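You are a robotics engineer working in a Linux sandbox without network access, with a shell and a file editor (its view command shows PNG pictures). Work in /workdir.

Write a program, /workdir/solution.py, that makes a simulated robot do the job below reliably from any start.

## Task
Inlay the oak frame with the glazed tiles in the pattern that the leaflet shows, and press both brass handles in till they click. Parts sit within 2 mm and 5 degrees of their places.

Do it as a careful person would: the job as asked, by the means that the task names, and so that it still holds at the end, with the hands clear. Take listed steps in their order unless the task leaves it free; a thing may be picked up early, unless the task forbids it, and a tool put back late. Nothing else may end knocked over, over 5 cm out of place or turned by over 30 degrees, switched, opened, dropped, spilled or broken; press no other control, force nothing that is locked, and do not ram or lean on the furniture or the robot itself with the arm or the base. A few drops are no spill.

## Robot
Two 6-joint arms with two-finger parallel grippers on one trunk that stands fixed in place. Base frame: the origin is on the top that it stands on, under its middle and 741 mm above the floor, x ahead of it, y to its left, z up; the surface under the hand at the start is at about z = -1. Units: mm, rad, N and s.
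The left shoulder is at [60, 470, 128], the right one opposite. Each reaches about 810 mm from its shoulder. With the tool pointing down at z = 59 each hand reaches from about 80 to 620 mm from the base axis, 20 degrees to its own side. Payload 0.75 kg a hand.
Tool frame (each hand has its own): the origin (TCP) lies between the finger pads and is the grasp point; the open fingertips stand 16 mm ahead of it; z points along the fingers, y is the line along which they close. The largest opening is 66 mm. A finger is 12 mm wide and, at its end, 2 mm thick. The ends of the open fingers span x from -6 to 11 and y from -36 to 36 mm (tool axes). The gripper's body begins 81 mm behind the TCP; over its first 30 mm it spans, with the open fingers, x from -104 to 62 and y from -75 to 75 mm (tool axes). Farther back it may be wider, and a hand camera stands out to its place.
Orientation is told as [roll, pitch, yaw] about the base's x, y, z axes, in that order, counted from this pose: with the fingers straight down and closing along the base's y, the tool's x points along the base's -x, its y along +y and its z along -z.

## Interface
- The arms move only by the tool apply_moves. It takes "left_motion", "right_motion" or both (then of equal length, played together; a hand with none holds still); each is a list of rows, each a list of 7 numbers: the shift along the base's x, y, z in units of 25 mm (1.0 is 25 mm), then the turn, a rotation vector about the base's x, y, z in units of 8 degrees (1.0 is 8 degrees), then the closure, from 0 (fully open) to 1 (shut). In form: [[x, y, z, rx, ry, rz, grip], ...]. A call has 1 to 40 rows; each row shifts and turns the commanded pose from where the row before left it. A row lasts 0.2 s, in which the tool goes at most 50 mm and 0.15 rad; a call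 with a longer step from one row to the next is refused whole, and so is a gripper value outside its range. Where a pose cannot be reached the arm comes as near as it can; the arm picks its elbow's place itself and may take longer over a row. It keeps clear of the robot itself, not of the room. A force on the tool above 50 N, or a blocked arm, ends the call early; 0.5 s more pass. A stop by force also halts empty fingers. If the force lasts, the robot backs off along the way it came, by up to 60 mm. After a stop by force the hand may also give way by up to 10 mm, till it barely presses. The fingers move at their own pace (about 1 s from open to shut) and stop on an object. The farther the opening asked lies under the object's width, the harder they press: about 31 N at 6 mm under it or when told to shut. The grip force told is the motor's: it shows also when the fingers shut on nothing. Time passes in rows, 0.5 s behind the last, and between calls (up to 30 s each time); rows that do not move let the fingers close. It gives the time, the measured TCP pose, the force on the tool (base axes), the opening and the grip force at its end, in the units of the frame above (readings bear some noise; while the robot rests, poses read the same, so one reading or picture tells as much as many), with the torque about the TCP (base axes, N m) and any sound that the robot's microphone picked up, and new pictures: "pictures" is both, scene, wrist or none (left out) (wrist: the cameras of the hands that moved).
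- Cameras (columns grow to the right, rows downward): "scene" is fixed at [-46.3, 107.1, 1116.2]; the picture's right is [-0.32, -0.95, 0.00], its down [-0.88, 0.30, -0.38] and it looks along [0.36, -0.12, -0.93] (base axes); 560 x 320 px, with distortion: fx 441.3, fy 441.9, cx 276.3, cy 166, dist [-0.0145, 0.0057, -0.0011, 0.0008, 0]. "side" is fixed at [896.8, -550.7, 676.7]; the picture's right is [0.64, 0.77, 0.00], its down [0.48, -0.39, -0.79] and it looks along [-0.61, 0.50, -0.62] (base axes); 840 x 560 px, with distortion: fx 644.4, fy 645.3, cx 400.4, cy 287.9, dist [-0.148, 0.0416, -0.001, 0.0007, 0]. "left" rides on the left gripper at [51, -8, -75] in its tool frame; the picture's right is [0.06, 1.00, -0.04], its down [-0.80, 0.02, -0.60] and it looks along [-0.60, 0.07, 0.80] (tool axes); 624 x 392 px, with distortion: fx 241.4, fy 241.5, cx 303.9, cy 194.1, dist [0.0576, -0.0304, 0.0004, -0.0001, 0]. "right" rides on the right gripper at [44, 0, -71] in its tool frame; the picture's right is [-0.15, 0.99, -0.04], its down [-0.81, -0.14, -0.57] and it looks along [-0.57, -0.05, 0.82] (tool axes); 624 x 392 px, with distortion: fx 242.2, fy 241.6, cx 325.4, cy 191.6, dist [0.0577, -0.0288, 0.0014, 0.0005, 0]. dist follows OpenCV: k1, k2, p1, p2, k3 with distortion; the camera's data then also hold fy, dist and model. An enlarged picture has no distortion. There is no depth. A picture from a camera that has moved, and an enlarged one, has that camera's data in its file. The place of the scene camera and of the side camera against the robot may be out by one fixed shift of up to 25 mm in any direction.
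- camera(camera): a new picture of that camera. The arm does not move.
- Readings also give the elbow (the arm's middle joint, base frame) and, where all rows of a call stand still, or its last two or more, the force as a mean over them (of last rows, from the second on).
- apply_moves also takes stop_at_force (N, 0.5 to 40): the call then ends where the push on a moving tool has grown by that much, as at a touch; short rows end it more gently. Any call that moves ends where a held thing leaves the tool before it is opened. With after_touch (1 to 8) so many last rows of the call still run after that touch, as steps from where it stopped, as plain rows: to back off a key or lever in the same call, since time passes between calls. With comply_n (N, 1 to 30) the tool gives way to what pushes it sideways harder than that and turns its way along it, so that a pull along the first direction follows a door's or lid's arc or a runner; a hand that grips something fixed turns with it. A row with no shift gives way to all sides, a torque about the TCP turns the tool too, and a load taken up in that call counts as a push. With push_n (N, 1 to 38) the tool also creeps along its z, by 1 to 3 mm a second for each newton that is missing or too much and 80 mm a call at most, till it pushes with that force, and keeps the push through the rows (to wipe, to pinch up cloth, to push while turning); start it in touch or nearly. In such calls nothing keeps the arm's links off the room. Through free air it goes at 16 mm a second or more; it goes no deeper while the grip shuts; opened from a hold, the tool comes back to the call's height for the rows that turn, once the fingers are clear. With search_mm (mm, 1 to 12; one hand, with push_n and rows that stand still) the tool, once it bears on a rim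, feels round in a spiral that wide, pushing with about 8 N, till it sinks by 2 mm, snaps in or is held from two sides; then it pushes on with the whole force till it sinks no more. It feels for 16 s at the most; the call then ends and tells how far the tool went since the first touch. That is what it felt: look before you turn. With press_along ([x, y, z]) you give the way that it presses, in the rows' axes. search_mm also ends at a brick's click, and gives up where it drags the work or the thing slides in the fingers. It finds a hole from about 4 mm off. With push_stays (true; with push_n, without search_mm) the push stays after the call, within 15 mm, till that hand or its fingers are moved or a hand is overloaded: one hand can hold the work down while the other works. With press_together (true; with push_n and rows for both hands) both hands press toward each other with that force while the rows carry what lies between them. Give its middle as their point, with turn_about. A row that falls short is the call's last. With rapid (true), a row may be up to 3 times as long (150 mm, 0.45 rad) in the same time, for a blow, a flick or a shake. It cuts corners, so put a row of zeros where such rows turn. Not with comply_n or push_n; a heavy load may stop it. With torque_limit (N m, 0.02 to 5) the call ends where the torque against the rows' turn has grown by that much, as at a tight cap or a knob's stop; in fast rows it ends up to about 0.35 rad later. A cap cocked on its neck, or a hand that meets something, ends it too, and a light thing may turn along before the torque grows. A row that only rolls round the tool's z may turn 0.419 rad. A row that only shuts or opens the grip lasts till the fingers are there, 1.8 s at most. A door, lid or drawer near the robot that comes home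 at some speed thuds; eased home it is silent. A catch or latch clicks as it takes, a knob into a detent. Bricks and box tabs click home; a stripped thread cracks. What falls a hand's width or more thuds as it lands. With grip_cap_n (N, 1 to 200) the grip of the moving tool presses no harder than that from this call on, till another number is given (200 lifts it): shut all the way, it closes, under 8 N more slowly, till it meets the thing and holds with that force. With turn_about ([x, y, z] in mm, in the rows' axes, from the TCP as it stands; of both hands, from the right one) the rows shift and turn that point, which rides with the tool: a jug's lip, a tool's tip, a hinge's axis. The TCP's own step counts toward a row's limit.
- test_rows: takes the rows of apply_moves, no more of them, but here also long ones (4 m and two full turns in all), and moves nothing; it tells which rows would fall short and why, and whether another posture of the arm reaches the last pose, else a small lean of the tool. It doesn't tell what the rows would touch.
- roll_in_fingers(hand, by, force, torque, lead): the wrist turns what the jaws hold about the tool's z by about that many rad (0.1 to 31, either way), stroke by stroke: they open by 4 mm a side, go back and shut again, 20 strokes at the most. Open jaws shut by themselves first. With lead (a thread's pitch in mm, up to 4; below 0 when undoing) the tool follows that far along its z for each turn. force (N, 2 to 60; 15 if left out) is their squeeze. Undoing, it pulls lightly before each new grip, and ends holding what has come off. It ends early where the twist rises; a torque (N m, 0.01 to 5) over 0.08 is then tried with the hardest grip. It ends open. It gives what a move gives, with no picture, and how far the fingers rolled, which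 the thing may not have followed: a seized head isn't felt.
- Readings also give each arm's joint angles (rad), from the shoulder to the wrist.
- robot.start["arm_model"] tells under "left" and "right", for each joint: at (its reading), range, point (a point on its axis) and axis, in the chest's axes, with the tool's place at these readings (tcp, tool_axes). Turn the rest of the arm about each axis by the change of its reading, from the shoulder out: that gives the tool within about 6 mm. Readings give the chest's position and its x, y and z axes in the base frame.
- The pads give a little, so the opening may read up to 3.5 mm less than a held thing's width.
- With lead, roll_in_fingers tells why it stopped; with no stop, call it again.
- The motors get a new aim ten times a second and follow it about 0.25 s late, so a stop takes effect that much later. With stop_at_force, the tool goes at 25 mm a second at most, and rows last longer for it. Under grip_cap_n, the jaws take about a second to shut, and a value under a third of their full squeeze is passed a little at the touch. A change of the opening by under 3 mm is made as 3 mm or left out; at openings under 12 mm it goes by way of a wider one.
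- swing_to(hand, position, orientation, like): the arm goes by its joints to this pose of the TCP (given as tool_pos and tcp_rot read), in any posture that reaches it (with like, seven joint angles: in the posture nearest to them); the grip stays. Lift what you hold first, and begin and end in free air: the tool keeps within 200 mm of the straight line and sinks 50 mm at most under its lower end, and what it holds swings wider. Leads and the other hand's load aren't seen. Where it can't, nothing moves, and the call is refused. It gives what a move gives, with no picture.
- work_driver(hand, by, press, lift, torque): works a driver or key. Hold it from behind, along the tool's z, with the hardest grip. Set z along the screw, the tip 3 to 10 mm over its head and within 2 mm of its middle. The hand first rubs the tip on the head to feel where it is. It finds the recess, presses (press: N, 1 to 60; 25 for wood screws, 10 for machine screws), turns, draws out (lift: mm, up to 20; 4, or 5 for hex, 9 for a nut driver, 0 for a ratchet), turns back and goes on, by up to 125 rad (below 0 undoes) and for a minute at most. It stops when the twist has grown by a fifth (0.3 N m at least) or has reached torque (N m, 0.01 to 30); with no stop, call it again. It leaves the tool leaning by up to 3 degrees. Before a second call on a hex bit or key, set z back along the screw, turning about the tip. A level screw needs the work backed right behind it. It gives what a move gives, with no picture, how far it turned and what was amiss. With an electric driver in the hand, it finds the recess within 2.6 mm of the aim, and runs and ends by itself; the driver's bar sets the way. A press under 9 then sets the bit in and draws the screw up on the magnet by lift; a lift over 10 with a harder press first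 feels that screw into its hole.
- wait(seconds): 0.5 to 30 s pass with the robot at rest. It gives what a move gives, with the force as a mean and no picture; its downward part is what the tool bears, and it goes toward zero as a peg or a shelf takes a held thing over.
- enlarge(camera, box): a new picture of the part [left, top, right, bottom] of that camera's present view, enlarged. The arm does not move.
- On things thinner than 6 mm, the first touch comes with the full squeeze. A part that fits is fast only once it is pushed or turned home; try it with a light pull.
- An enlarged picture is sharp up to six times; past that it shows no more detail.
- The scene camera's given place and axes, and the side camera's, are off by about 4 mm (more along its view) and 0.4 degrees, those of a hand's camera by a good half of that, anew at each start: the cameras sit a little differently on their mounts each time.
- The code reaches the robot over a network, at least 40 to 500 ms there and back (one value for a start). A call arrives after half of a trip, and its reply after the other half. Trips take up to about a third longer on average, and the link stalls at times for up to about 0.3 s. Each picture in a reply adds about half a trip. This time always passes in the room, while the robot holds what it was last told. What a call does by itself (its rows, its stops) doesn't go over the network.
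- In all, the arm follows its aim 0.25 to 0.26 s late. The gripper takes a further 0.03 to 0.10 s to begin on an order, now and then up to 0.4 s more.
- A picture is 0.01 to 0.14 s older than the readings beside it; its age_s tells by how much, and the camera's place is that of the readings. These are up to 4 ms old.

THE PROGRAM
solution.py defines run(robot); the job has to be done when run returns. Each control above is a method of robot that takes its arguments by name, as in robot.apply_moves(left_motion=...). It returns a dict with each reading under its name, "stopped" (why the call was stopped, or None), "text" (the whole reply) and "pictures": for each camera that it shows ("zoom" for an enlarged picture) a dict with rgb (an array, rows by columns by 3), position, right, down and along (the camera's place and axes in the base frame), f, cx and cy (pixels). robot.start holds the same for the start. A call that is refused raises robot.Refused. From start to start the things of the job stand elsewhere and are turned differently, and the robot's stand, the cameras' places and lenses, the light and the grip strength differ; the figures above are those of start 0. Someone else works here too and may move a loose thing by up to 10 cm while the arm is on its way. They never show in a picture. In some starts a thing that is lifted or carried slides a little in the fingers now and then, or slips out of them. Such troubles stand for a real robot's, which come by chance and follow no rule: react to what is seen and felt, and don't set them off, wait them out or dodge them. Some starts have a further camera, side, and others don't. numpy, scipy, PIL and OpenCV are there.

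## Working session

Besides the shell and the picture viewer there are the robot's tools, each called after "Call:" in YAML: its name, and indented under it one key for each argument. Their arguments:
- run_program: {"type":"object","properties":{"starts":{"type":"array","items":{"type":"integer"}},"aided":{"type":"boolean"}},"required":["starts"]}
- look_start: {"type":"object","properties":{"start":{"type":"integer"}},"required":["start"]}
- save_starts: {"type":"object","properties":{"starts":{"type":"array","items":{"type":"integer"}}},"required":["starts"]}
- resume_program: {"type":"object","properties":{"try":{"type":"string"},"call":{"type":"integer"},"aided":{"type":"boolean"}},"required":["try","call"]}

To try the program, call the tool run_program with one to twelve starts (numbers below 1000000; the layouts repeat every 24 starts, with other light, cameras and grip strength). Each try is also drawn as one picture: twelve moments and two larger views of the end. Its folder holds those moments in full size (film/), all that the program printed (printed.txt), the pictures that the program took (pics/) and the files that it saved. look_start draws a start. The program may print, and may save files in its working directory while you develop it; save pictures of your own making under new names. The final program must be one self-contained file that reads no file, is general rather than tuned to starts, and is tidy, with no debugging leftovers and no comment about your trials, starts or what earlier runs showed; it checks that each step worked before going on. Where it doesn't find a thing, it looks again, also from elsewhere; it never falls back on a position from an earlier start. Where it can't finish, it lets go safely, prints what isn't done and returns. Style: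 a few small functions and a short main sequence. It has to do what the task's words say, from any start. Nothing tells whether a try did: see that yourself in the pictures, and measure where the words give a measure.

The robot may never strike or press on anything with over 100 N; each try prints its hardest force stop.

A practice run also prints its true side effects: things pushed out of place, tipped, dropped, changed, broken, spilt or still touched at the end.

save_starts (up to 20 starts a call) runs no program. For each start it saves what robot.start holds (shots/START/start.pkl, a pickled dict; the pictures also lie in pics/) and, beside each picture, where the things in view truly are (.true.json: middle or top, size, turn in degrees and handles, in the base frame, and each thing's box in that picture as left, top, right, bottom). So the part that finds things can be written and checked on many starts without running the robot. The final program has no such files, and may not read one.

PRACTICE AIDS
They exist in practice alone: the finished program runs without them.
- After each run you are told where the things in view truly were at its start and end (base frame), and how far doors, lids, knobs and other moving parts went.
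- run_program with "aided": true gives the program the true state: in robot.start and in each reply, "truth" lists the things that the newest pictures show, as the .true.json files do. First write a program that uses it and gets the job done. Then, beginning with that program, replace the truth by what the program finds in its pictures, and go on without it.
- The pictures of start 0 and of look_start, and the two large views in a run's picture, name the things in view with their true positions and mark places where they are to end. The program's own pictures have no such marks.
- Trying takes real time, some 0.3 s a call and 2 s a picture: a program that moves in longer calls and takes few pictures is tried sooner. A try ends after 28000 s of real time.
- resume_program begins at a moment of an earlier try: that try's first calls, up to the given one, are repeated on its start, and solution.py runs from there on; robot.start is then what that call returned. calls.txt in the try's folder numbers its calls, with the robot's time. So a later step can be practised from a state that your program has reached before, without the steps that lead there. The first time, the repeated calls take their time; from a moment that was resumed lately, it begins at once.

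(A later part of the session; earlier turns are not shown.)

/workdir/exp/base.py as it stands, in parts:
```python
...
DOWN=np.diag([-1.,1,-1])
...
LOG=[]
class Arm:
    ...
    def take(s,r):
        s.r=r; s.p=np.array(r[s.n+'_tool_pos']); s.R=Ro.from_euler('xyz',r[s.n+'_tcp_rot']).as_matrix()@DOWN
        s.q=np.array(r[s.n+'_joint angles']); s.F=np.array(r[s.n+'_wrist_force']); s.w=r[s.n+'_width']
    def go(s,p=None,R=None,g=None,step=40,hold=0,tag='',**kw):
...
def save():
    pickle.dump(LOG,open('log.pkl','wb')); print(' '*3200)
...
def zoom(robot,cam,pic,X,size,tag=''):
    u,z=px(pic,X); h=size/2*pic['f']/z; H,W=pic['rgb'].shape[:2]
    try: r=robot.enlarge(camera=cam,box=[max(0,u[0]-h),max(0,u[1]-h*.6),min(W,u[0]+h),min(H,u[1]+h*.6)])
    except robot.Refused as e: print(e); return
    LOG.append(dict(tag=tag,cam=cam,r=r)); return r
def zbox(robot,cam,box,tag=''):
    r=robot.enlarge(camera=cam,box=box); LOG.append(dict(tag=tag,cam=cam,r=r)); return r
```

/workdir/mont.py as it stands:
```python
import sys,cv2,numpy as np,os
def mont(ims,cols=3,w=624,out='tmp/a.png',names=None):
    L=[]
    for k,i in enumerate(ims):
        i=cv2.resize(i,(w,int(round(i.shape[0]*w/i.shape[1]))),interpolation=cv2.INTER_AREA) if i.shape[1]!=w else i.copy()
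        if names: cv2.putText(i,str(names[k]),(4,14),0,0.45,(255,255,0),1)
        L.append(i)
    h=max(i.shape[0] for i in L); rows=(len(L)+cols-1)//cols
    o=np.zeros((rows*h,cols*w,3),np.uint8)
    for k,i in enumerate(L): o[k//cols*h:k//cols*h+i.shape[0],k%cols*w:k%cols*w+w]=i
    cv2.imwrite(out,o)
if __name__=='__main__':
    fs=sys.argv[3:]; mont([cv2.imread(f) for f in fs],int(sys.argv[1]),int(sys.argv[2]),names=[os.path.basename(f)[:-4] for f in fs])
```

View /workdir/tmp/a.png

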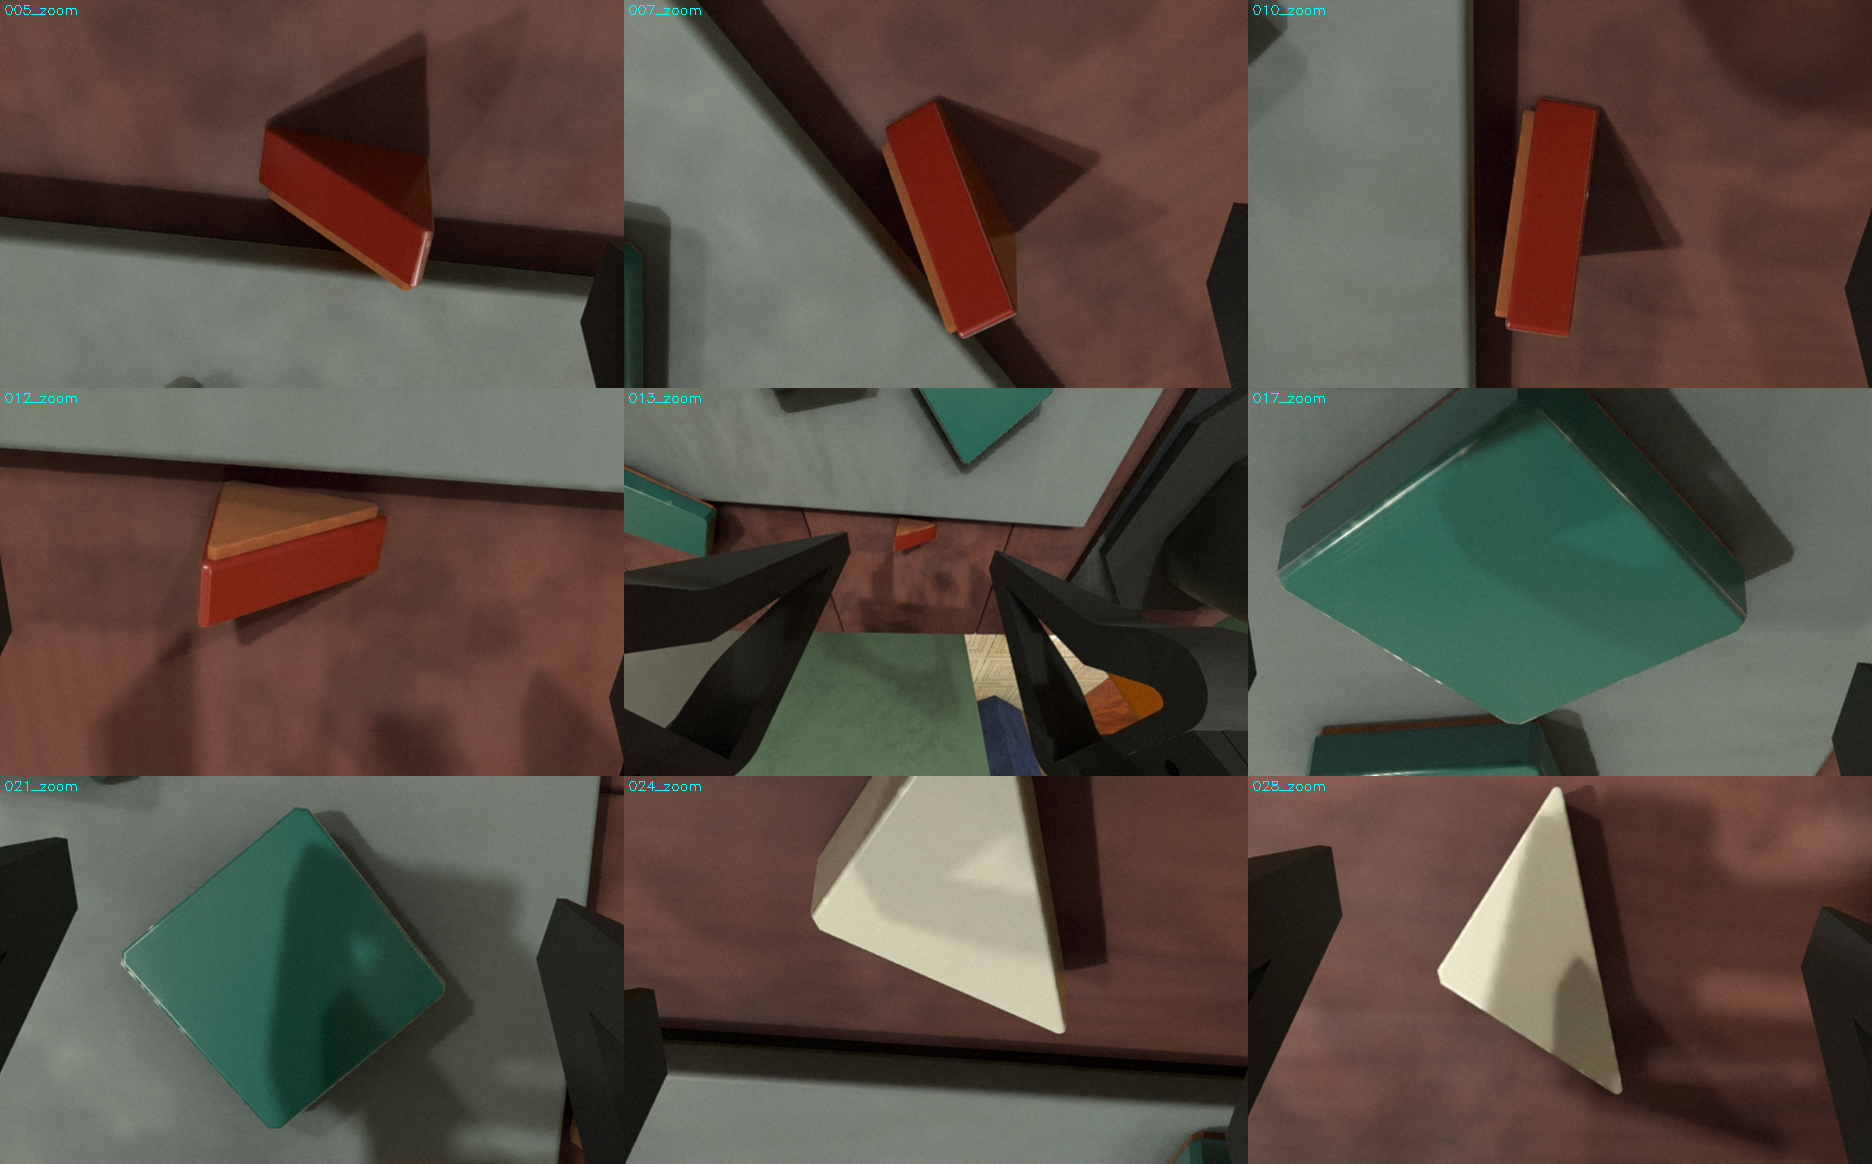

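```bash
cd /workdir; cat > exp/meas.py <<'E'
import numpy as np, cv2, pickle, json
from scipy.spatial.transform import Rotation as Ro
from scipy.optimize import least_squares
def rz(a): return Ro.from_euler('z',a).as_matrix()
def rv(v): return Ro.from_rotvec(v).as_matrix()
def lg(R): return Ro.from_matrix(R).as_rotvec()
def pose(R=np.eye(3),p=(0,0,0)):
    T=np.eye(4); T[:3,:3]=R; T[:3,3]=p; return T
def tw(x): return pose(rv(x[3:6]),x[:3])
def ap(T,P): return np.asarray(P)@T[:3,:3].T+T[:3,3]
inv=np.linalg.inv
class V:
    def __init__(s,pic):
        s.rgb=pic['rgb']; s.T=pose(Ro.from_matrix(np.array([pic['right'],pic['down'],pic['along']]).T).as_matrix(),pic['position'])
        s.f=np.array([pic['f'],pic.get('fy',pic['f'])]); s.c=np.array([pic['cx'],pic['cy']]); s.k=pic.get('dist')
        s.im=cv2.GaussianBlur(np.log(s.rgb.astype(np.float32)+12),(0,0),0.8)
    def proj(s,C):
        x=C[...,:2]/np.maximum(C[...,2:],1)
        if s.k is not None:
            k=s.k; r2=np.minimum((x*x).sum(-1,keepdims=True),3.0); a,b=x[...,:1],x[...,1:]
            x=x*(1+k[0]*r2+k[1]*r2*r2)+np.concatenate([2*k[2]*a*b+k[3]*(r2+2*a*a),k[2]*(r2+2*b*b)+2*k[3]*a*b],-1)
        return x*s.f+s.c
    def ray(s,uv):
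        uv=np.array(uv,float).reshape(-1,2)
        K=np.array([[s.f[0],0,s.c[0]],[0,s.f[1],s.c[1]],[0,0,1]])
        x=cv2.undistortPoints(uv[:,None],K,None if s.k is None else np.array(s.k))[:,0]
        return np.c_[x,np.ones(len(x))]
    def onz(s,uv,z):
        d=s.ray(uv)@s.T[:3,:3].T; return s.T[:3,3]+d*((z-s.T[2,3])/d[:,2:])
def loadpic(f):
    j=json.load(open(f[:-4]+'.json')); j['rgb']=cv2.imread(f)[...,::-1].copy(); return j
def peaks(v,uv,n,r,thr=0.03):
    o=np.arange(-r-1,r+1.01,0.5); t=np.c_[-n[:,1],n[:,0]]
    acc=0
    for a in(-2,-1,0,1,2):
        g=(uv+a*t)[:,None]+o[None,:,None]*n[:,None]; g=g.astype(np.float32)
        acc=acc+cv2.remap(v.im,g[...,0],g[...,1],cv2.INTER_LINEAR)/5
    d=np.linalg.norm(acc[:,2:]-acc[:,:-2],axis=2); o=o[2:-2]
    pk=(d[:,1:-1]>d[:,2:])&(d[:,1:-1]>=d[:,:-2])&(d[:,1:-1]>thr)
    sc=pk*np.sqrt(d[:,1:-1])*np.exp(-.5*(o/(r*.7))**2); i=sc.argmax(1); k=np.arange(len(i))
    a,b,c=d[k,i],d[k,i+1],d[k,i+2]
    return o[i]+.25*(a-c)/np.minimum(a-2*b+c,-1e-6), sc.max(1)>0
def seg(a,b,n,m=0.08):
    a,b=np.array(a,float),np.array(b,float); t=np.linspace(m,1-m,n)[:,None]
    return np.c_[a+(b-a)*t,np.tile((b-a)/np.linalg.norm(b-a),(n,1))]
def draw(v,P,s=1):
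    im=cv2.resize(v.rgb[...,::-1],None,fx=s,fy=s,interpolation=cv2.INTER_CUBIC)
    for u in P: cv2.circle(im,tuple(int(round(x)) for x in np.clip((u+.5)*s-.5,-9,9999)),1,(255,255,0),-1)
    return im
def bundle(views,model,x0,ranges,prior=None,scale=None):
    """model(x,i)-> (N,6) points+tangents in camera i, visible mask"""
    x=np.array(x0,float)
    for r in ranges:
        obs=[]
        for i,v in enumerate(views):
            E,vis=model(x,i); uv=v.proj(E[:,:3]); t=v.proj(E[:,:3]+.05*E[:,3:6])-uv; t/=np.linalg.norm(t,axis=1)[:,None]+1e-12; n=np.c_[t[:,1],-t[:,0]]
            H,W=v.rgb.shape[:2]; vis=vis&(uv[:,0]>r+3)&(uv[:,1]>r+3)&(uv[:,0]<W-r-4)&(uv[:,1]<H-r-4)&(E[:,2]>20)
            d,ok=peaks(v,np.clip(uv,0,2000),n,r); ok&=vis
            if hasattr(v,'mask'): ok&=v.mask[np.clip(uv[:,1],0,H-1).astype(int),np.clip(uv[:,0],0,W-1).astype(int)]
            obs.append((ok,(uv+d[:,None]*n)[ok],n[ok]))
        def res(x):
            o=[((v.proj(model(x,i)[0][ok,:3])-u)*n).sum(1) for i,(v,(ok,u,n)) in enumerate(zip(views,obs))]
            return np.concatenate(o+([prior(x)] if prior else []))
        s=least_squares(res,x,loss='cauchy',f_scale=max(.4,r/5),x_scale='jac',max_nfev=12); x=s.x
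    print('n',len(s.fun),'med',np.median(abs(s.fun)))
    return x,obs
def tf(T,E): return np.c_[ap(T,E[:,:3]),E[:,3:6]@T[:3,:3].T]
E
cat > exp/m1.py <<'E'
import sys; sys.path[:0]=['exp','.']
from meas import *
from mont import mont
v=V(loadpic('runs/004_start0/pics/006_zoom.png'))
P=v.onz([(52,284),(299,508),(797,227),(532,56),(146,329),(244,415),(587,113),(692,181)],27); print(P.round(1))
print([np.linalg.norm(P[i]-P[j]).round(1) for i,j in[(0,1),(1,2),(2,3),(3,0),(4,5),(6,7),(4,6),(5,7)]])
c=P[:4].mean(0); d=P[2]-P[1]; yaw=np.arctan2(d[1],d[0])
def frame(g,eye):
    p,ix,iy,ox,oy,h,rw,rh,hx,hy,hr,hb=g; E=[];vis=[]
    def add(e,ok): E.append(e); vis.append(np.broadcast_to(ok,len(e)))
    def inside(e):
        X=e[:,:3]; Q=X+(eye-X)*((h-X[:,2:])/(eye[2]-X[:,2:])); return (abs(Q[:,0])<ix-1)&(abs(Q[:,1])<iy-1)
    for s in(-1,1):
        add(seg((-ox,s*oy,h),(ox,s*oy,h),50,.01),True); add(seg((s*ox,-oy,h),(s*ox,oy,h),30,.01),True)
        add(seg((-ix,s*iy,h),(ix,s*iy,h),50,.01),True); add(seg((s*ix,-iy,h),(s*ix,iy,h),30,.01),True)
        add(seg((-ix,s*iy,0),(ix,s*iy,0),50,.02),iy-s*eye[1]>.3*eye[2]); add(seg((s*ix,-iy,0),(s*ix,iy,0),30,.02),ix-s*eye[0]>.3*eye[2])
        add(seg((-ox,s*oy,-hb),(ox,s*oy,-hb),50,.02),s*eye[1]-oy>.3*eye[2]); add(seg((s*ox,-oy,-hb),(s*ox,oy,-hb),30,.02),s*eye[0]-ox>.3*eye[2])
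        for t in(-1,1):
            a=np.linspace(0,6.283,16,endpoint=False); add(np.c_[s*hx+hr*np.cos(a),t*hy+hr*np.sin(a),a*0+h,-np.sin(a),np.cos(a),a*0],True)
    for i in(-1,0,1):
        for j in(-.5,.5):
            C=np.array([[.5,0,0],[0,.5,0],[-.5,0,0],[0,-.5,0]])*p+[i*p,j*p,0]
            for k in range(4):
                e=seg(C[k],C[k-1],10,.15); n=np.cross(e[0,3:],[0,0,1]); off=(eye-e[0,:3])@n
                for s in(-1,1):
                    b=e+np.r_[s*rw*n,0,0,0]; add(b,inside(b)&(s*off*rh+rw*eye[2]>.5*rw*eye[2]))
                b=e+[0,0,rh,0,0,0]; add(b,inside(b)&(abs(off)*rh>1.2*rw*eye[2]))
    return np.vstack(E),np.concatenate(vis)
L=pickle.load(open('runs/006_start0/log.pkl','rb'))
views=[v,V(L[0]['r']['pictures']['zoom']),V(loadpic('runs/004_start0/pics/005_zoom.png'))]
F=pose(rz(yaw),c-[0,0,8])
T0=[inv(w.T)@F for w in views]
g0=[75,112.5,75,144,90,8,1.3,4,128,40,3.5,8]
def model(x,i):
    T=T0[i]@tw(x[12+6*i:18+6*i]); E,vis=frame(x[:12],inv(T)[:3,3]); return tf(T,E),vis
if __name__=='__main__':
    x=np.r_[g0,np.zeros(18)]
    # scene: locate by holes
    s=V(loadpic('runs/004_start0/pics/009_zoom.png')); Q=s.onz([(123,159),(141,231),(404,80),(427,149)],27); print(Q.round(1))
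    x[18:21]=F[:3,:3].T@(Q.mean(0)-c)
    x,obs=bundle(views,model,x,[8,5,4],lambda x:(x[:12]-g0)*np.r_[1000,[3]*11])
    x,obs=bundle(views,model,x,[3,2,2,1.5],lambda x:(x[:12]-g0)*np.r_[1000,[.1]*11])
    print(x[:12].round(2)); print(x[12:].reshape(-1,6).round(3))
    mont([draw(w,w.proj(model(x,i)[0][obs[i][0],:3]),2) for i,w in enumerate(views[:1])],1,1680)
    pickle.dump((x,T0,F),open('tmp/m1.pkl','wb'))
E
python3 exp/m1.py
```

```text
[[ 245.3 -107.8   27. ]
 [ 417.4 -114.7   27. ]
 [ 426.5  175.    27. ]
 [ 253.8  181.5   27. ]
 [ 295.1  -94.7   27. ]
 [ 363.   -97.    27. ]
 [ 305.   166.9   27. ]
 [ 373.3  164.6   27. ]]
[np.float64(172.3), np.float64(289.9), np.float64(172.8), np.float64(289.5), np.float64(67.9), np.float64(68.4), np.float64(261.8), np.float64(261.9)]
[[362.1 176.6  27. ]
 [292.6 178.8  27. ]
 [353.4 -88.4  27. ]
 [283.6 -85.4  27. ]]
n 2136 med 0.16027808541514726
n 2130 med 0.14346783541494115
[ 75.   111.4   74.06 144.79  87.68   8.53   1.03   1.92 127.11  41.35
   4.58   9.18]
[[ 2.1390e+00  2.8310e+00 -1.4160e+00 -7.0000e-03 -1.0000e-03 -8.0000e-03]
 [ 1.2332e+01  1.5978e+01  8.8170e+00  0.0000e+00 -4.0000e-03 -4.0000e-03]
 [ 1.9710e+00  2.7790e+00 -1.2960e+00 -6.0000e-03 -0.0000e+00 -7.0000e-03]]
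```

View /workdir/tmp/a.png

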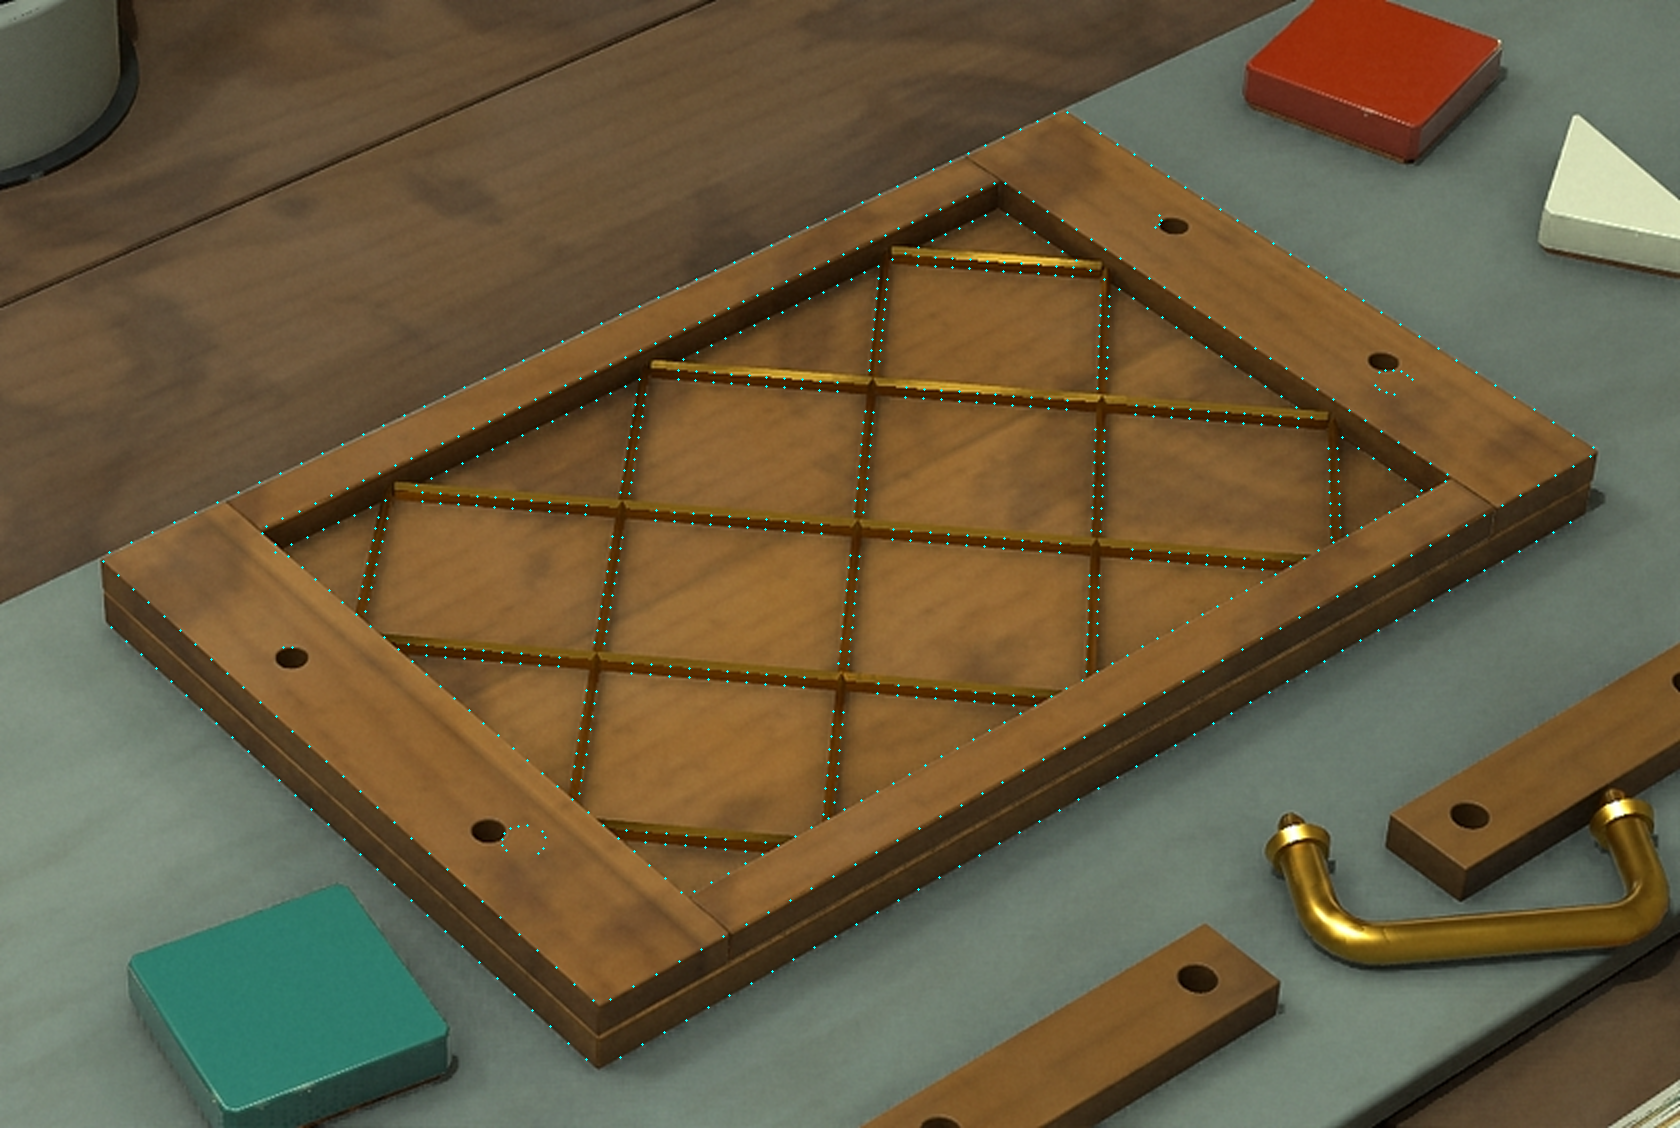

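```bash
cd /workdir; cat > exp/m2.py <<'E'
import sys; sys.path[:0]=['exp','.']
from m1 import *
truth=json.load(open('shots/0/pics/000_side.true.json'))['things']
sq=[t for t in truth if t['tilt']==0]
def poly(kind,s,c):
    P={'square':np.array([[1,1],[-1,1],[-1,-1],[1,-1.]])*s/2,'large':np.array([[-1,0],[1,0],[0,1.]])*s/2,'small':np.array([[0,0],[1,0],[0,1.]])*s}[kind]
    o=[]
    for k in range(len(P)):
        for q in (P[k-1],P[(k+1)%len(P)]): o.append(P[k]+c*(q-P[k])/np.linalg.norm(q-P[k]))
    o=np.array(o); return o-(o.max(0)+o.min(0))/2
def tile(P,zb,eye):
    E=[];vis=[]
    for k in range(1,len(P),2):
        a,b=P[k],P[(k+1)%len(P)]; e=seg([*a,6.5],[*b,6.5],10); n=np.cross(e[0,3:],[0,0,1]); d=eye-e[0,:3]; fc=d@n/np.linalg.norm(d)
        E+=[e,e-[0,0,zb,0,0,0]]; vis+=[[fc<0 or fc>.3]*10,[fc>.3]*10]
    return np.vstack(E),np.concatenate(vis)
if __name__=='__main__':
  views=[V(l['r']['pictures']['zoom']) for l in L[:10]]+[V(loadpic('runs/004_start0/pics/006_zoom.png'))]
  cam=[0]*5+[1]*6
  def ttf(t,x): return pose(rz(np.radians(t['yaw'])+x[2]),np.array([*t['centre'][:2],t['foot_top_z'][0]+6.3])+[x[0],x[1],0])
  g0=np.array([74.5,111,73.8,144,87,8.5,1.3,4,130,34,3.5,9, 50,67.8,32.4,10])
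  def model(x,i):
    C=inv(tw(x[16+6*cam[i]:22+6*cam[i]])@views[i].T); E=[];vis=[]
    if i in(0,5,10):
        T=C@F@pose(rz(x[31]),x[28:31]); e,o=frame(x[:12],inv(T)[:3,3]); E.append(tf(T,e)); vis.append(o)
    for k,t in enumerate(sq):
        kind=t['name'].split()[1]
        if kind not in KINDS or not near[i][k]: continue
        T=C@ttf(t,x[32+3*k:35+3*k]); e,o=tile(poly(kind,x[12+['square','large','small'].index(kind)],2),x[15],inv(T)[:3,3]); E.append(tf(T,e)); vis.append(o)
    return np.vstack(E),np.concatenate(vis)
  x=np.r_[g0,np.zeros(16+3*len(sq))]
  KINDS=['square']; near=[[True]*len(sq)]*11
  # coarse camera shift
  for cm in(0,1):
    best=[]
    G={i:cv2.GaussianBlur(np.hypot(cv2.Sobel(views[i].im,5,1,0),cv2.Sobel(views[i].im,5,0,1)).sum(2),(0,0),2) for i in range(cm*5+1,cm*5+5)}
    Es={i:model(x,i)[0] for i in G}
    for dx in range(-30,31):
        for dy in range(-30,31):
            s=0
            for i in G:
                u=views[i].proj(Es[i][:,:3]-np.array([dx,dy,0])@views[i].T[:3,:3]).astype(np.float32); s+=cv2.remap(G[i],u[None,:,0],u[None,:,1],1).sum()
            best.append((s,dx,dy))
    x[16+6*cm:18+6*cm]=max(best)[1:]; print(max(best))
  near=[[ (lambda u:(u>-40).all() and u[0]<v.rgb.shape[1]+40 and u[1]<v.rgb.shape[0]+40)(v.proj(ap(inv(tw(x[16+6*cam[i]:22+6*cam[i]])@v.T),np.array(t['centre'])))) for t in sq] for i,v in enumerate(views)]
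  x[28:31]=F[:3,:3].T@x[22:25]
  def prior(w): return lambda x:np.r_[(x[:16]-g0)*w,x[32:]*np.tile([1.5,1.5,80],len(sq))]
  x,obs=bundle(views,model,x,[10,8,6,4],prior(5))
  KINDS=['square','large','small']
  x,obs=bundle(views,model,x,[3,2,2,1.5],prior(.1))
  print(x[:16].round(2),x[16:32].round(3),x[32:].reshape(-1,3).round(2).T)
  print(F@pose(rz(x[31]),x[28:31]))
  mont([draw(w,w.proj(model(x,i)[0][:,:3]),1) for i,w in enumerate(views) if i in(1,2,3,6,7,10)],3,620)
  pickle.dump((x,F@pose(rz(x[31]),x[28:31])),open('tmp/m2.pkl','wb'))
E
time python3 exp/m2.py
```

```text
[[ 245.3 -107.8   27. ]
 [ 417.4 -114.7   27. ]
 [ 426.5  175.    27. ]
 [ 253.8  181.5   27. ]
 [ 295.1  -94.7   27. ]
 [ 363.   -97.    27. ]
 [ 305.   166.9   27. ]
 [ 373.3  164.6   27. ]]
[np.float64(172.3), np.float64(289.9), np.float64(172.8), np.float64(289.5), np.float64(67.9), np.float64(68.4), np.float64(261.8), np.float64(261.9)]
(np.float32(844.3141), -8, -7)
(np.float32(668.7514), -23, 15)
n 3454 med 0.21518364515227212
n 3557 med 0.16826581067806992
[ 74.34 110.36  73.38 143.48  86.92   8.42   1.04   1.88 129.84  34.12
   3.28   9.08  48.66  68.41  30.48  11.42] [-2.4190e+00 -7.9304e+01 -1.4865e+01 -4.0000e-03  1.0000e-03 -1.2000e-02
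 -2.3219e+01 -6.4012e+01  7.7500e-01 -1.0000e-03  7.0000e-03 -8.0000e-03
 -7.0130e+01  1.8425e+01  2.8800e+00 -1.6000e-02] [[-2.4000e-01  1.5900e+00  1.6900e+00 -1.3240e+01  0.0000e+00 -3.7000e-01
   2.0500e+00 -1.0500e+00  9.0000e-02  3.0000e-02 -1.2000e-01  6.7000e-01
   3.1000e-01 -0.0000e+00 -9.0000e-02]
 [-8.0230e+01 -7.8940e+01 -8.6800e+01 -1.0051e+02 -0.0000e+00 -7.1190e+01
  -6.8960e+01 -8.1620e+01  2.1500e+00 -3.4000e-01 -8.0000e-02  1.0000e-01
   4.1400e+00 -0.0000e+00  2.5000e-01]
 [-1.0000e-02  0.0000e+00 -2.0000e-02  1.0000e-02  0.0000e+00 -3.0000e-02
  -2.0000e-02 -1.0000e-02  0.0000e+00 -0.0000e+00 -0.0000e+00 -0.0000e+00
   0.0000e+00 -0.0000e+00  0.0000e+00]]
[[ 4.66810975e-02 -9.98909843e-01  0.00000000e+00  3.15131186e+02]
 [ 9.98909843e-01  4.66810975e-02  0.00000000e+00 -3.60064156e+01]
 [ 0.00000000e+00  0.00000000e+00  1.00000000e+00  2.18804343e+01]
 [ 0.00000000e+00  0.00000000e+00  0.00000000e+00  1.00000000e+00]]
real	1m28.163s
user	1m33.584s
sys	0m0.145s
```

View /workdir/tmp/a.png

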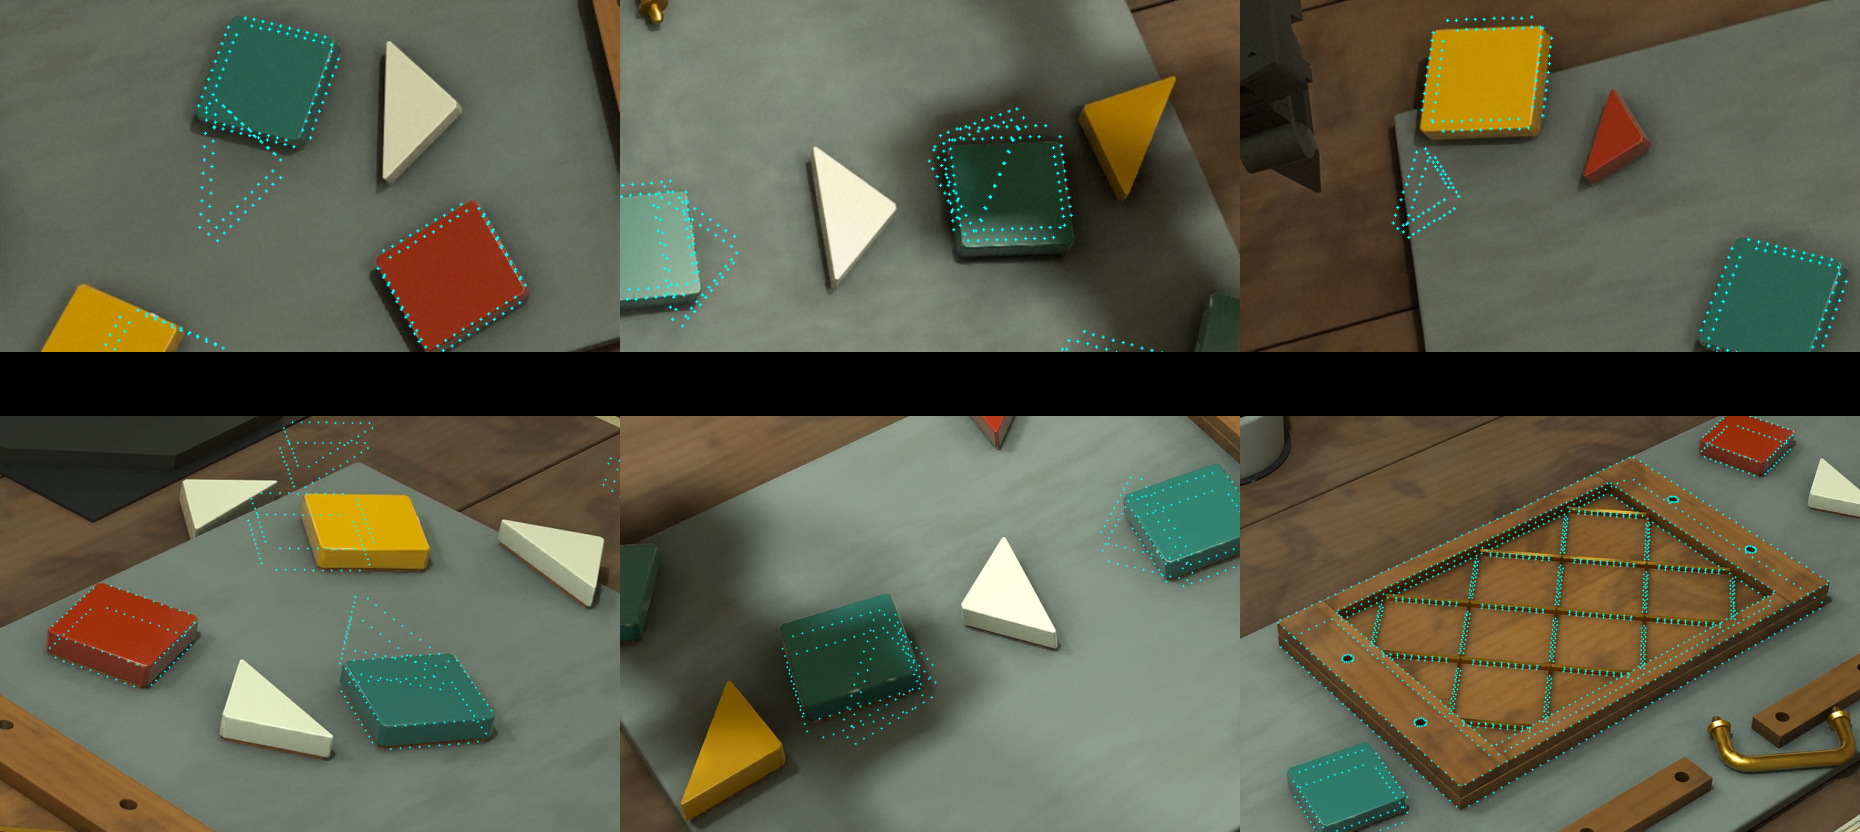

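```bash
cd /workdir; python3 - <<'E'
s=open('exp/meas.py').read()
a=s.index("        def res(x):"); b=s.index("    return x,obs")
s=s[:a]+'''        def res(x): return np.concatenate([((v.proj(model(x,i)[0][ok,:3])-u)*n).sum(1) for i,(v,(ok,u,n)) in enumerate(zip(views,obs))])
        e=res(x); I=np.eye(len(x))*1e-4; J=np.array([(res(x+d)-e)/1e-4 for d in I]).T
        pe=prior(x); PJ=np.array([(prior(x+d)-pe)/1e-4 for d in I]).T; dx=np.zeros(len(x))
        for it in range(15):
            w=1/(1+((e+J@dx)/max(.4,r/5,r*.7**it))**2)
            dx=-np.linalg.solve((J.T*w)@J+PJ.T@PJ+1e-6*np.eye(len(x)),(J.T*w)@e+PJ.T@pe)
        x=x+dx
    print('n',len(e),'med',np.median(abs(e+J@dx)))
'''+s[b:]
s=s.replace("inv=np.linalg.inv","inv=np.linalg.inv\nnp.set_printoptions(suppress=True,linewidth=200)")
open('exp/meas.py','w').write(s)
s=open('exp/m2.py').read()
s=s.replace("""    for dx in range(-30,31):
        for dy in range(-30,31):""","""    for dx,dz in[(a,b) for a in range(-30,31,2) for b in range(-28,29,4)]:
        for dy in range(-30,31,2):""").replace("[dx,dy,0])@views","[dx,dy,dz])@views").replace("(s,dx,dy)","(s,dx,dy,dz)").replace("x[16+6*cm:18+6*cm]","x[16+6*cm:19+6*cm]").replace("Es={i:model(x,i)[0] for","Es={i:model(x,i)[0][model(x,i)[1]] for")
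open('exp/m2.py','w').write(s)
s=open('exp/m1.py').read()
s=s.replace("; print(P.round(1))","").replace("print([np.linalg","([np.linalg")
open('exp/m1.py','w').write(s)
E
time python3 exp/m2.py
```

```text
(np.float32(600.1877), -8, -8, 8)
(np.float32(795.72687), -6, -10, 16)
n 3302 med 0.21926203962002203
n 3590 med 0.16880002468836292
[ 74.56 110.59  73.71 143.77  87.28   8.5    1.01   1.93 130.1   34.23   3.31   9.07  49.61  67.51  31.71  10.23] [-7.925 -6.059 10.928 -0.005  0.005 -0.002 -6.695 -7.994 17.04  -0.002  0.008  0.004 -8.11   5.849 16.808 -0.005] [[ 0.18 -0.11 -0.06 -0.33 -0.18 -0.23  0.42 -0.29  0.12  0.21 -0.18  0.2  -0.04  0.    0.29]
 [-0.4  -0.07 -0.21 -0.38  0.13  0.12  0.09  0.07 -0.17  0.03 -0.06  0.44  0.3   0.    0.11]
 [ 0.    0.01 -0.01  0.    0.   -0.01 -0.01 -0.01 -0.01  0.01  0.01 -0.   -0.01  0.    0.  ]]
[[  0.0360098   -0.99935144   0.         329.63462719]
 [  0.99935144   0.0360098    0.          25.59171827]
 [  0.           0.           1.          35.80762578]
 [  0.           0.           0.           1.        ]]
real	0m15.711s
user	0m16.265s
sys	0m0.248s
```

```bash
cd /workdir; python3 - <<'E'
s=open('exp/m2.py').read()
s=s.replace("  x,obs=bundle(views,model,x,[3,2,2,1.5],prior(.1))","""  for v_,cm,uv in((V(loadpic('runs/004_start0/pics/006_zoom.png')),1,[(146,329),(244,415),(587,113),(692,181)]),(V(loadpic('runs/004_start0/pics/009_zoom.png')),0,[(427,149),(404,80),(141,231),(123,159)])):
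    v_.T=tw(x[16+6*cm:22+6*cm])@v_.T; Q=v_.onz(uv,28.5); print(Q.round(1),np.linalg.norm(Q[0]-Q[2]))
  sc=np.linalg.norm(Q[0]-Q[2])/2/x[8]; x[:12]*=sc; g0[:12]=x[:12]; x[28:31]=ap(inv(F),Q.mean(0)-[0,0,8.7]); x[7]=4
  x,obs=bundle(views,model,x,[5,4,3,2,2,1.5],prior(.1))""").replace("if i in(1,2,3,6,7,10)],3,620","if i in(0,6,10)],3,620")
open('exp/m2.py','w').write(s)
E
time python3 exp/m2.py
```

```text
(np.float32(600.1877), -8, -8, 8)
(np.float32(795.72687), -6, -10, 16)
n 3302 med 0.21926203962002203
[[276.4 -92.2  28.5]
 [346.1 -94.7  28.5]
 [286.  174.3  28.5]
 [356.2 171.7  28.5]] 266.7243934113428
[[278.3 -92.9  28.5]
 [348.5 -96.1  28.5]
 [287.5 173.3  28.5]
 [357.3 170.8  28.5]] 266.2949437909594
n 4155 med 0.18159721197609807
[ 76.12 113.    75.13 146.9   89.     8.6    1.06   1.92 132.95  34.95   3.36   9.37  49.54  67.41  31.57  10.27] [-8.273 -7.14  10.878 -0.     0.003 -0.    -6.879 -7.725 16.375 -0.002  0.007  0.004  4.1   18.55   2.602 -0.005] [[-0.02  0.03 -0.06 -0.45 -0.19 -0.19  0.36 -0.38  0.2   0.25 -0.21  0.44 -0.03  0.    0.26]
 [-0.29 -0.22  0.11 -0.25  0.14  0.13 -0.09 -0.06 -0.18  0.04 -0.16  0.29  0.34  0.    0.2 ]
 [ 0.    0.   -0.    0.    0.   -0.01 -0.01 -0.   -0.01  0.01  0.01 -0.   -0.01  0.    0.  ]]
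[[  0.03589904  -0.99935542   0.         317.32082816]
 [  0.99935542   0.03589904   0.          38.1911723 ]
 [  0.           0.           1.          21.60244901]
 [  0.           0.           0.           1.        ]]
real	0m18.316s
user	0m19.538s
sys	0m0.084s
```

View /workdir/tmp/a.png

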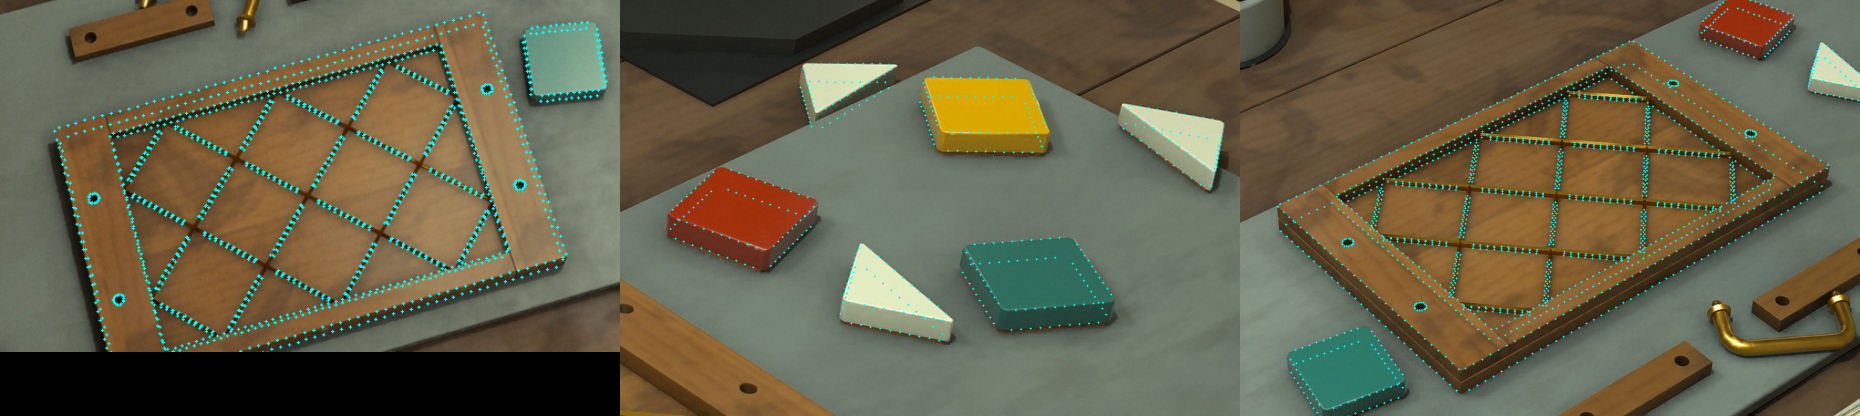

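```bash
cd /workdir; cat >> exp/base.py <<'E'
def pose(R=np.eye(3),p=(0,0,0)):
    T=np.eye(4); T[:3,:3]=R; T[:3,3]=p; return T
JI=[0,1,3,4,5,6]
class Kin:
    def __init__(s,start,n):
        m=start['arm_model'][n]; c=np.array([0,0,128.])
        s.at=np.array(m['at'])[JI]; s.pt=np.array(m['point'])[JI]+c; s.ax=np.array(m['axis'])[JI]; s.ax/=np.linalg.norm(s.ax,axis=1)[:,None]
        s.T0=pose(Ro.from_matrix(np.array(m['tool_axes']).T).as_matrix(),np.array(m['tcp'])+c); s.rng=np.array(m['range'])[JI]
    def fk(s,q,full=False):
        T=np.eye(4); A=[];P=[]
        for a,p,d in zip(s.ax,s.pt,q-s.at):
            A.append(T[:3,:3]@a); P.append(T[:3,:3]@p+T[:3,3]); R=rv(a*d); T=T@pose(R,p-R@p)
        T=T@s.T0
        return (T,np.array(A),np.array(P)) if full else T
    def ik(s,G,q):
        q=np.array(q,float)
        for i in range(60):
            T,A,P=s.fk(q,True); e=np.r_[G[:3,3]-T[:3,3],200*lg(G[:3,:3]@T[:3,:3].T)]
            if abs(e).max()<1e-3: return q
            J=np.c_[np.cross(A,T[:3,3]-P),200*A].T; d=np.linalg.solve(J.T@J+np.eye(6),J.T@e); q+=d/max(1,abs(d).max()/.3)
        return None
E
cat exp/base.py > solution.py; cat >> solution.py <<'E'
def run(robot):
    rng=np.random.default_rng(1)
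    arms=[Arm(robot,'right'),Arm(robot,'left')]
    for a,s in zip(arms,(-1,1)): a.go((250,s*680,260),rz(s*.8)@DOWN)
    P=robot.start['pictures']; LOG.append(dict(tag='start',r=robot.start))
    zoom(robot,'scene',P['scene'],(330,0,20),520,'frame')
    for a,s in zip(arms,(-1,1)):
        K=Kin(robot.start,a.n)
        def jgo(q,tag):
            q0=K.ik(pose(a.cR,a.cp),a.q[JI]); n=int(max(1,np.ceil(abs(q-q0).max()/.06))); rows=[]; T0=pose(a.cR,a.cp)
            for t in np.linspace(0,1,n+1)[1:]:
                T=K.fk(q0+(q-q0)*t); rows.append([*map(float,(T[:3,3]-T0[:3,3])/25),*map(float,np.degrees(lg(T[:3,:3]@T0[:3,:3].T))/8),0]); T0=T
            for k in range(0,len(rows),40): r=robot.apply_moves(**{a.n+'_motion':rows[k:k+40]})
            a.cp,a.cR=T0[:3,3],T0[:3,:3]; a.take(r); LOG.append(dict(tag=tag,arm=a.n,cp=a.cp,cR=a.cR,p=a.p,R=a.R,q=a.q,F=a.F,r=r,qc=q.copy()))
            if r['stopped']: print(r['stopped'])
        a.go((330,s*300,200),rz(-s*.5)@DOWN)
        n=0
        while n<44:
            far=n>=30 
            p=np.array([rng.uniform(250,370),s*rng.uniform(0,150),rng.uniform(85,200)]) if not far else np.array([rng.uniform(200,450),s*rng.uniform(250,450),rng.uniform(140,220)])
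            rad=np.arctan2(p[1]-s*470,p[0]-60)
            yaw=rad+rng.uniform(-1.8,1.8) if not far else -s*1.57+rng.uniform(-.4,.4)
            R=rv(np.r_[rng.uniform(-.3,.3,2),0]*(n%3==0))@rz(yaw)@rv([0,-.4*far,0])@DOWN
            q=K.ik(pose(R,p),a.q[JI])
            if q is None or (q<K.rng[:,0]+.1).any() or (q>K.rng[:,1]-.1).any(): continue
            jgo(q,'pose'); zbox(robot,a.n,[0,0,624,392],'pic'); n+=1
        q=K.ik(pose(rz(-s*1.2)@DOWN,(310,s*70,80)),K.at); a.go((310,s*200,150),rz(-s*1.2)@DOWN); jgo(q,'pose'); zbox(robot,a.n,[100,0,520,260],'pic')
        for j in range(6):
            st=[.002,.005,.004,.005,.005,.005][j]
            for d in [1]*6+[-1]*12+[1]*6:
                q=q.copy(); q[j]+=d*st; jgo(q,f'ramp{j}'); zbox(robot,a.n,[100,0,520,260],'pic')
        a.go(a.cp+[0,0,100]); a.go((330,s*500,260),DOWN)
    save()
E
```

```text
(no output)
```

Call:
run_program:
  starts: [0,20]
  aided: true

```text
start 0: the program ran to its end; ended at 746 s after 776 calls; force stops 0; side effects: none; picture: runs/008_start0/film.png
truly, at the start (base frame, mm): red square tile middle [490.0, -364.0, 17.0], turned -142.0 degrees; red square tile middle [261.0, 276.0, 17.0], turned -76.0 degrees; yellow square tile middle [521.0, 436.0, 17.0], turned -16.0 degrees; yellow square tile middle [274.0, 429.0, 17.0], turned 138.0 degrees; teal square tile middle [219.0, -390.0, 17.0], turned 144.0 degrees; teal square tile middle [354.0, -154.0, 17.0], turned 78.0 degrees; teal square tile middle [324.0, -320.0, 17.0], turned 164.0 degrees; teal square tile middle [376.0, 334.0, 17.0], turned -32.0 degrees; white large triangle tile middle [339.0, -253.0, 17.0], turned 167.0 degrees; white large triangle tile middle [349.0, 485.0, 17.0],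 turned -16.0 degrees; white large triangle tile middle [340.0, 271.0, 17.0], turned 165.0 degrees; white large triangle tile middle [198.0, 411.0, 5.0], turned 94.0 degrees; yellow large triangle tile middle [423.0, -447.0, 8.0], turned 125.0 degrees; yellow large triangle tile middle [342.0, -380.0, 17.0], turned -44.0 degrees; red small triangle tile middle [418.0, -147.0, 17.0], turned 117.0 degrees; red small triangle tile middle [478.0, 390.0, 17.0], turned 17.0 degrees
truly, at the end (base frame, mm): red square tile middle [490.0, -364.0, 17.0], turned -142.0 degrees; red square tile middle [261.0, 276.0, 17.0], turned -76.0 degrees; yellow square tile middle [521.0, 436.0, 17.0], turned -16.0 degrees; yellow square tile middle [274.0, 429.0, 17.0], turned 138.0 degrees; teal square tile middle [219.0, -390.0, 17.0], turned 144.0 degrees; teal square tile middle [354.0, -154.0, 17.0], turned 78.0 degrees; teal square tile middle [324.0, -320.0, 17.0], turned 164.0 degrees; teal square tile middle [376.0, 334.0, 17.0], turned -32.0 degrees; white large triangle tile middle [339.0, -253.0, 17.0], turned 167.0 degrees; white large triangle tile middle [349.0, 485.0, 17.0], turned -16.0 degrees; white large triangle tile middle [340.0, 271.0, 17.0], turned 165.0 degrees; white large triangle tile middle [198.0, 411.0, 5.0], turned 94.0 degrees; yellow large triangle tile middle [423.0, -447.0, 8.0], turned 125.0 degrees; yellow large triangle tile middle [342.0, -380.0, 17.0], turned -44.0 degrees; red small triangle tile middle [418.0, -147.0, 17.0], turned 117.0 degrees; red small triangle tile middle [478.0, 390.0, 17.0], turned 17.0 degrees

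start 20: the program ran to its end; ended at 667 s after 776 calls; force stops 0; side effects: none; picture: runs/008_start20/film.png
truly, at the start (base frame, mm): red square tile middle [425.0, -288.0, 10.0], turned 77.0 degrees; red square tile middle [330.0, 446.0, 10.0], turned -114.0 degrees; yellow square tile middle [312.0, -350.0, 10.0], turned 71.0 degrees; yellow square tile middle [238.0, 276.0, 10.0], turned 56.0 degrees; teal square tile middle [150.0, -230.0, 4.0], turned 64.0 degrees; teal square tile middle [47.0, 286.0, -2.0], turned 140.0 degrees; teal square tile middle [302.0, -185.0, 10.0], turned -39.0 degrees; teal square tile middle [498.0, 429.0, 8.0], turned 160.0 degrees; white large triangle tile middle [378.0, 240.0, 10.0], turned -92.0 degrees; white large triangle tile middle [344.0, 362.0, 10.0], turned 177.0 degrees; white large triangle tile middle [56.0, -278.0, -2.0], turned 172.0 degrees; white large triangle tile middle [147.0, 315.0, -2.0], turned -2.0 degrees; yellow large triangle tile middle [462.0, -384.0, 10.0], turned -174.0 degrees; yellow large triangle tile middle [334.0, -263.0, 10.0], turned 164.0 degrees; red small triangle tile middle [394.0, -151.0, 10.0], turned -72.0 degrees; red small triangle tile middle [429.0, 507.0, 7.0], turned -128.0 degrees
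truly, at the end (base frame, mm): red square tile middle [425.0, -288.0, 10.0], turned 77.0 degrees; red square tile middle [330.0, 446.0, 10.0], turned -114.0 degrees; yellow square tile middle [312.0, -350.0, 10.0], turned 71.0 degrees; yellow square tile middle [238.0, 276.0, 10.0], turned 56.0 degrees; teal square tile middle [150.0, -230.0, 4.0], turned 64.0 degrees; teal square tile middle [47.0, 286.0, -2.0], turned 140.0 degrees; teal square tile middle [302.0, -185.0, 10.0], turned -39.0 degrees; teal square tile middle [498.0, 429.0, 8.0], turned 160.0 degrees; white large triangle tile middle [378.0, 240.0, 10.0], turned -92.0 degrees; white large triangle tile middle [344.0, 362.0, 10.0], turned 177.0 degrees; white large triangle tile middle [56.0, -278.0, -2.0], turned 172.0 degrees; white large triangle tile middle [147.0, 315.0, -2.0], turned -2.0 degrees; yellow large triangle tile middle [462.0, -384.0, 10.0], turned -174.0 degrees; yellow large triangle tile middle [334.0, -263.0, 10.0], turned 164.0 degrees; red small triangle tile middle [394.0, -151.0, 10.0], turned -72.0 degrees; red small triangle tile middle [429.0, 507.0, 7.0], turned -128.0 degrees
```

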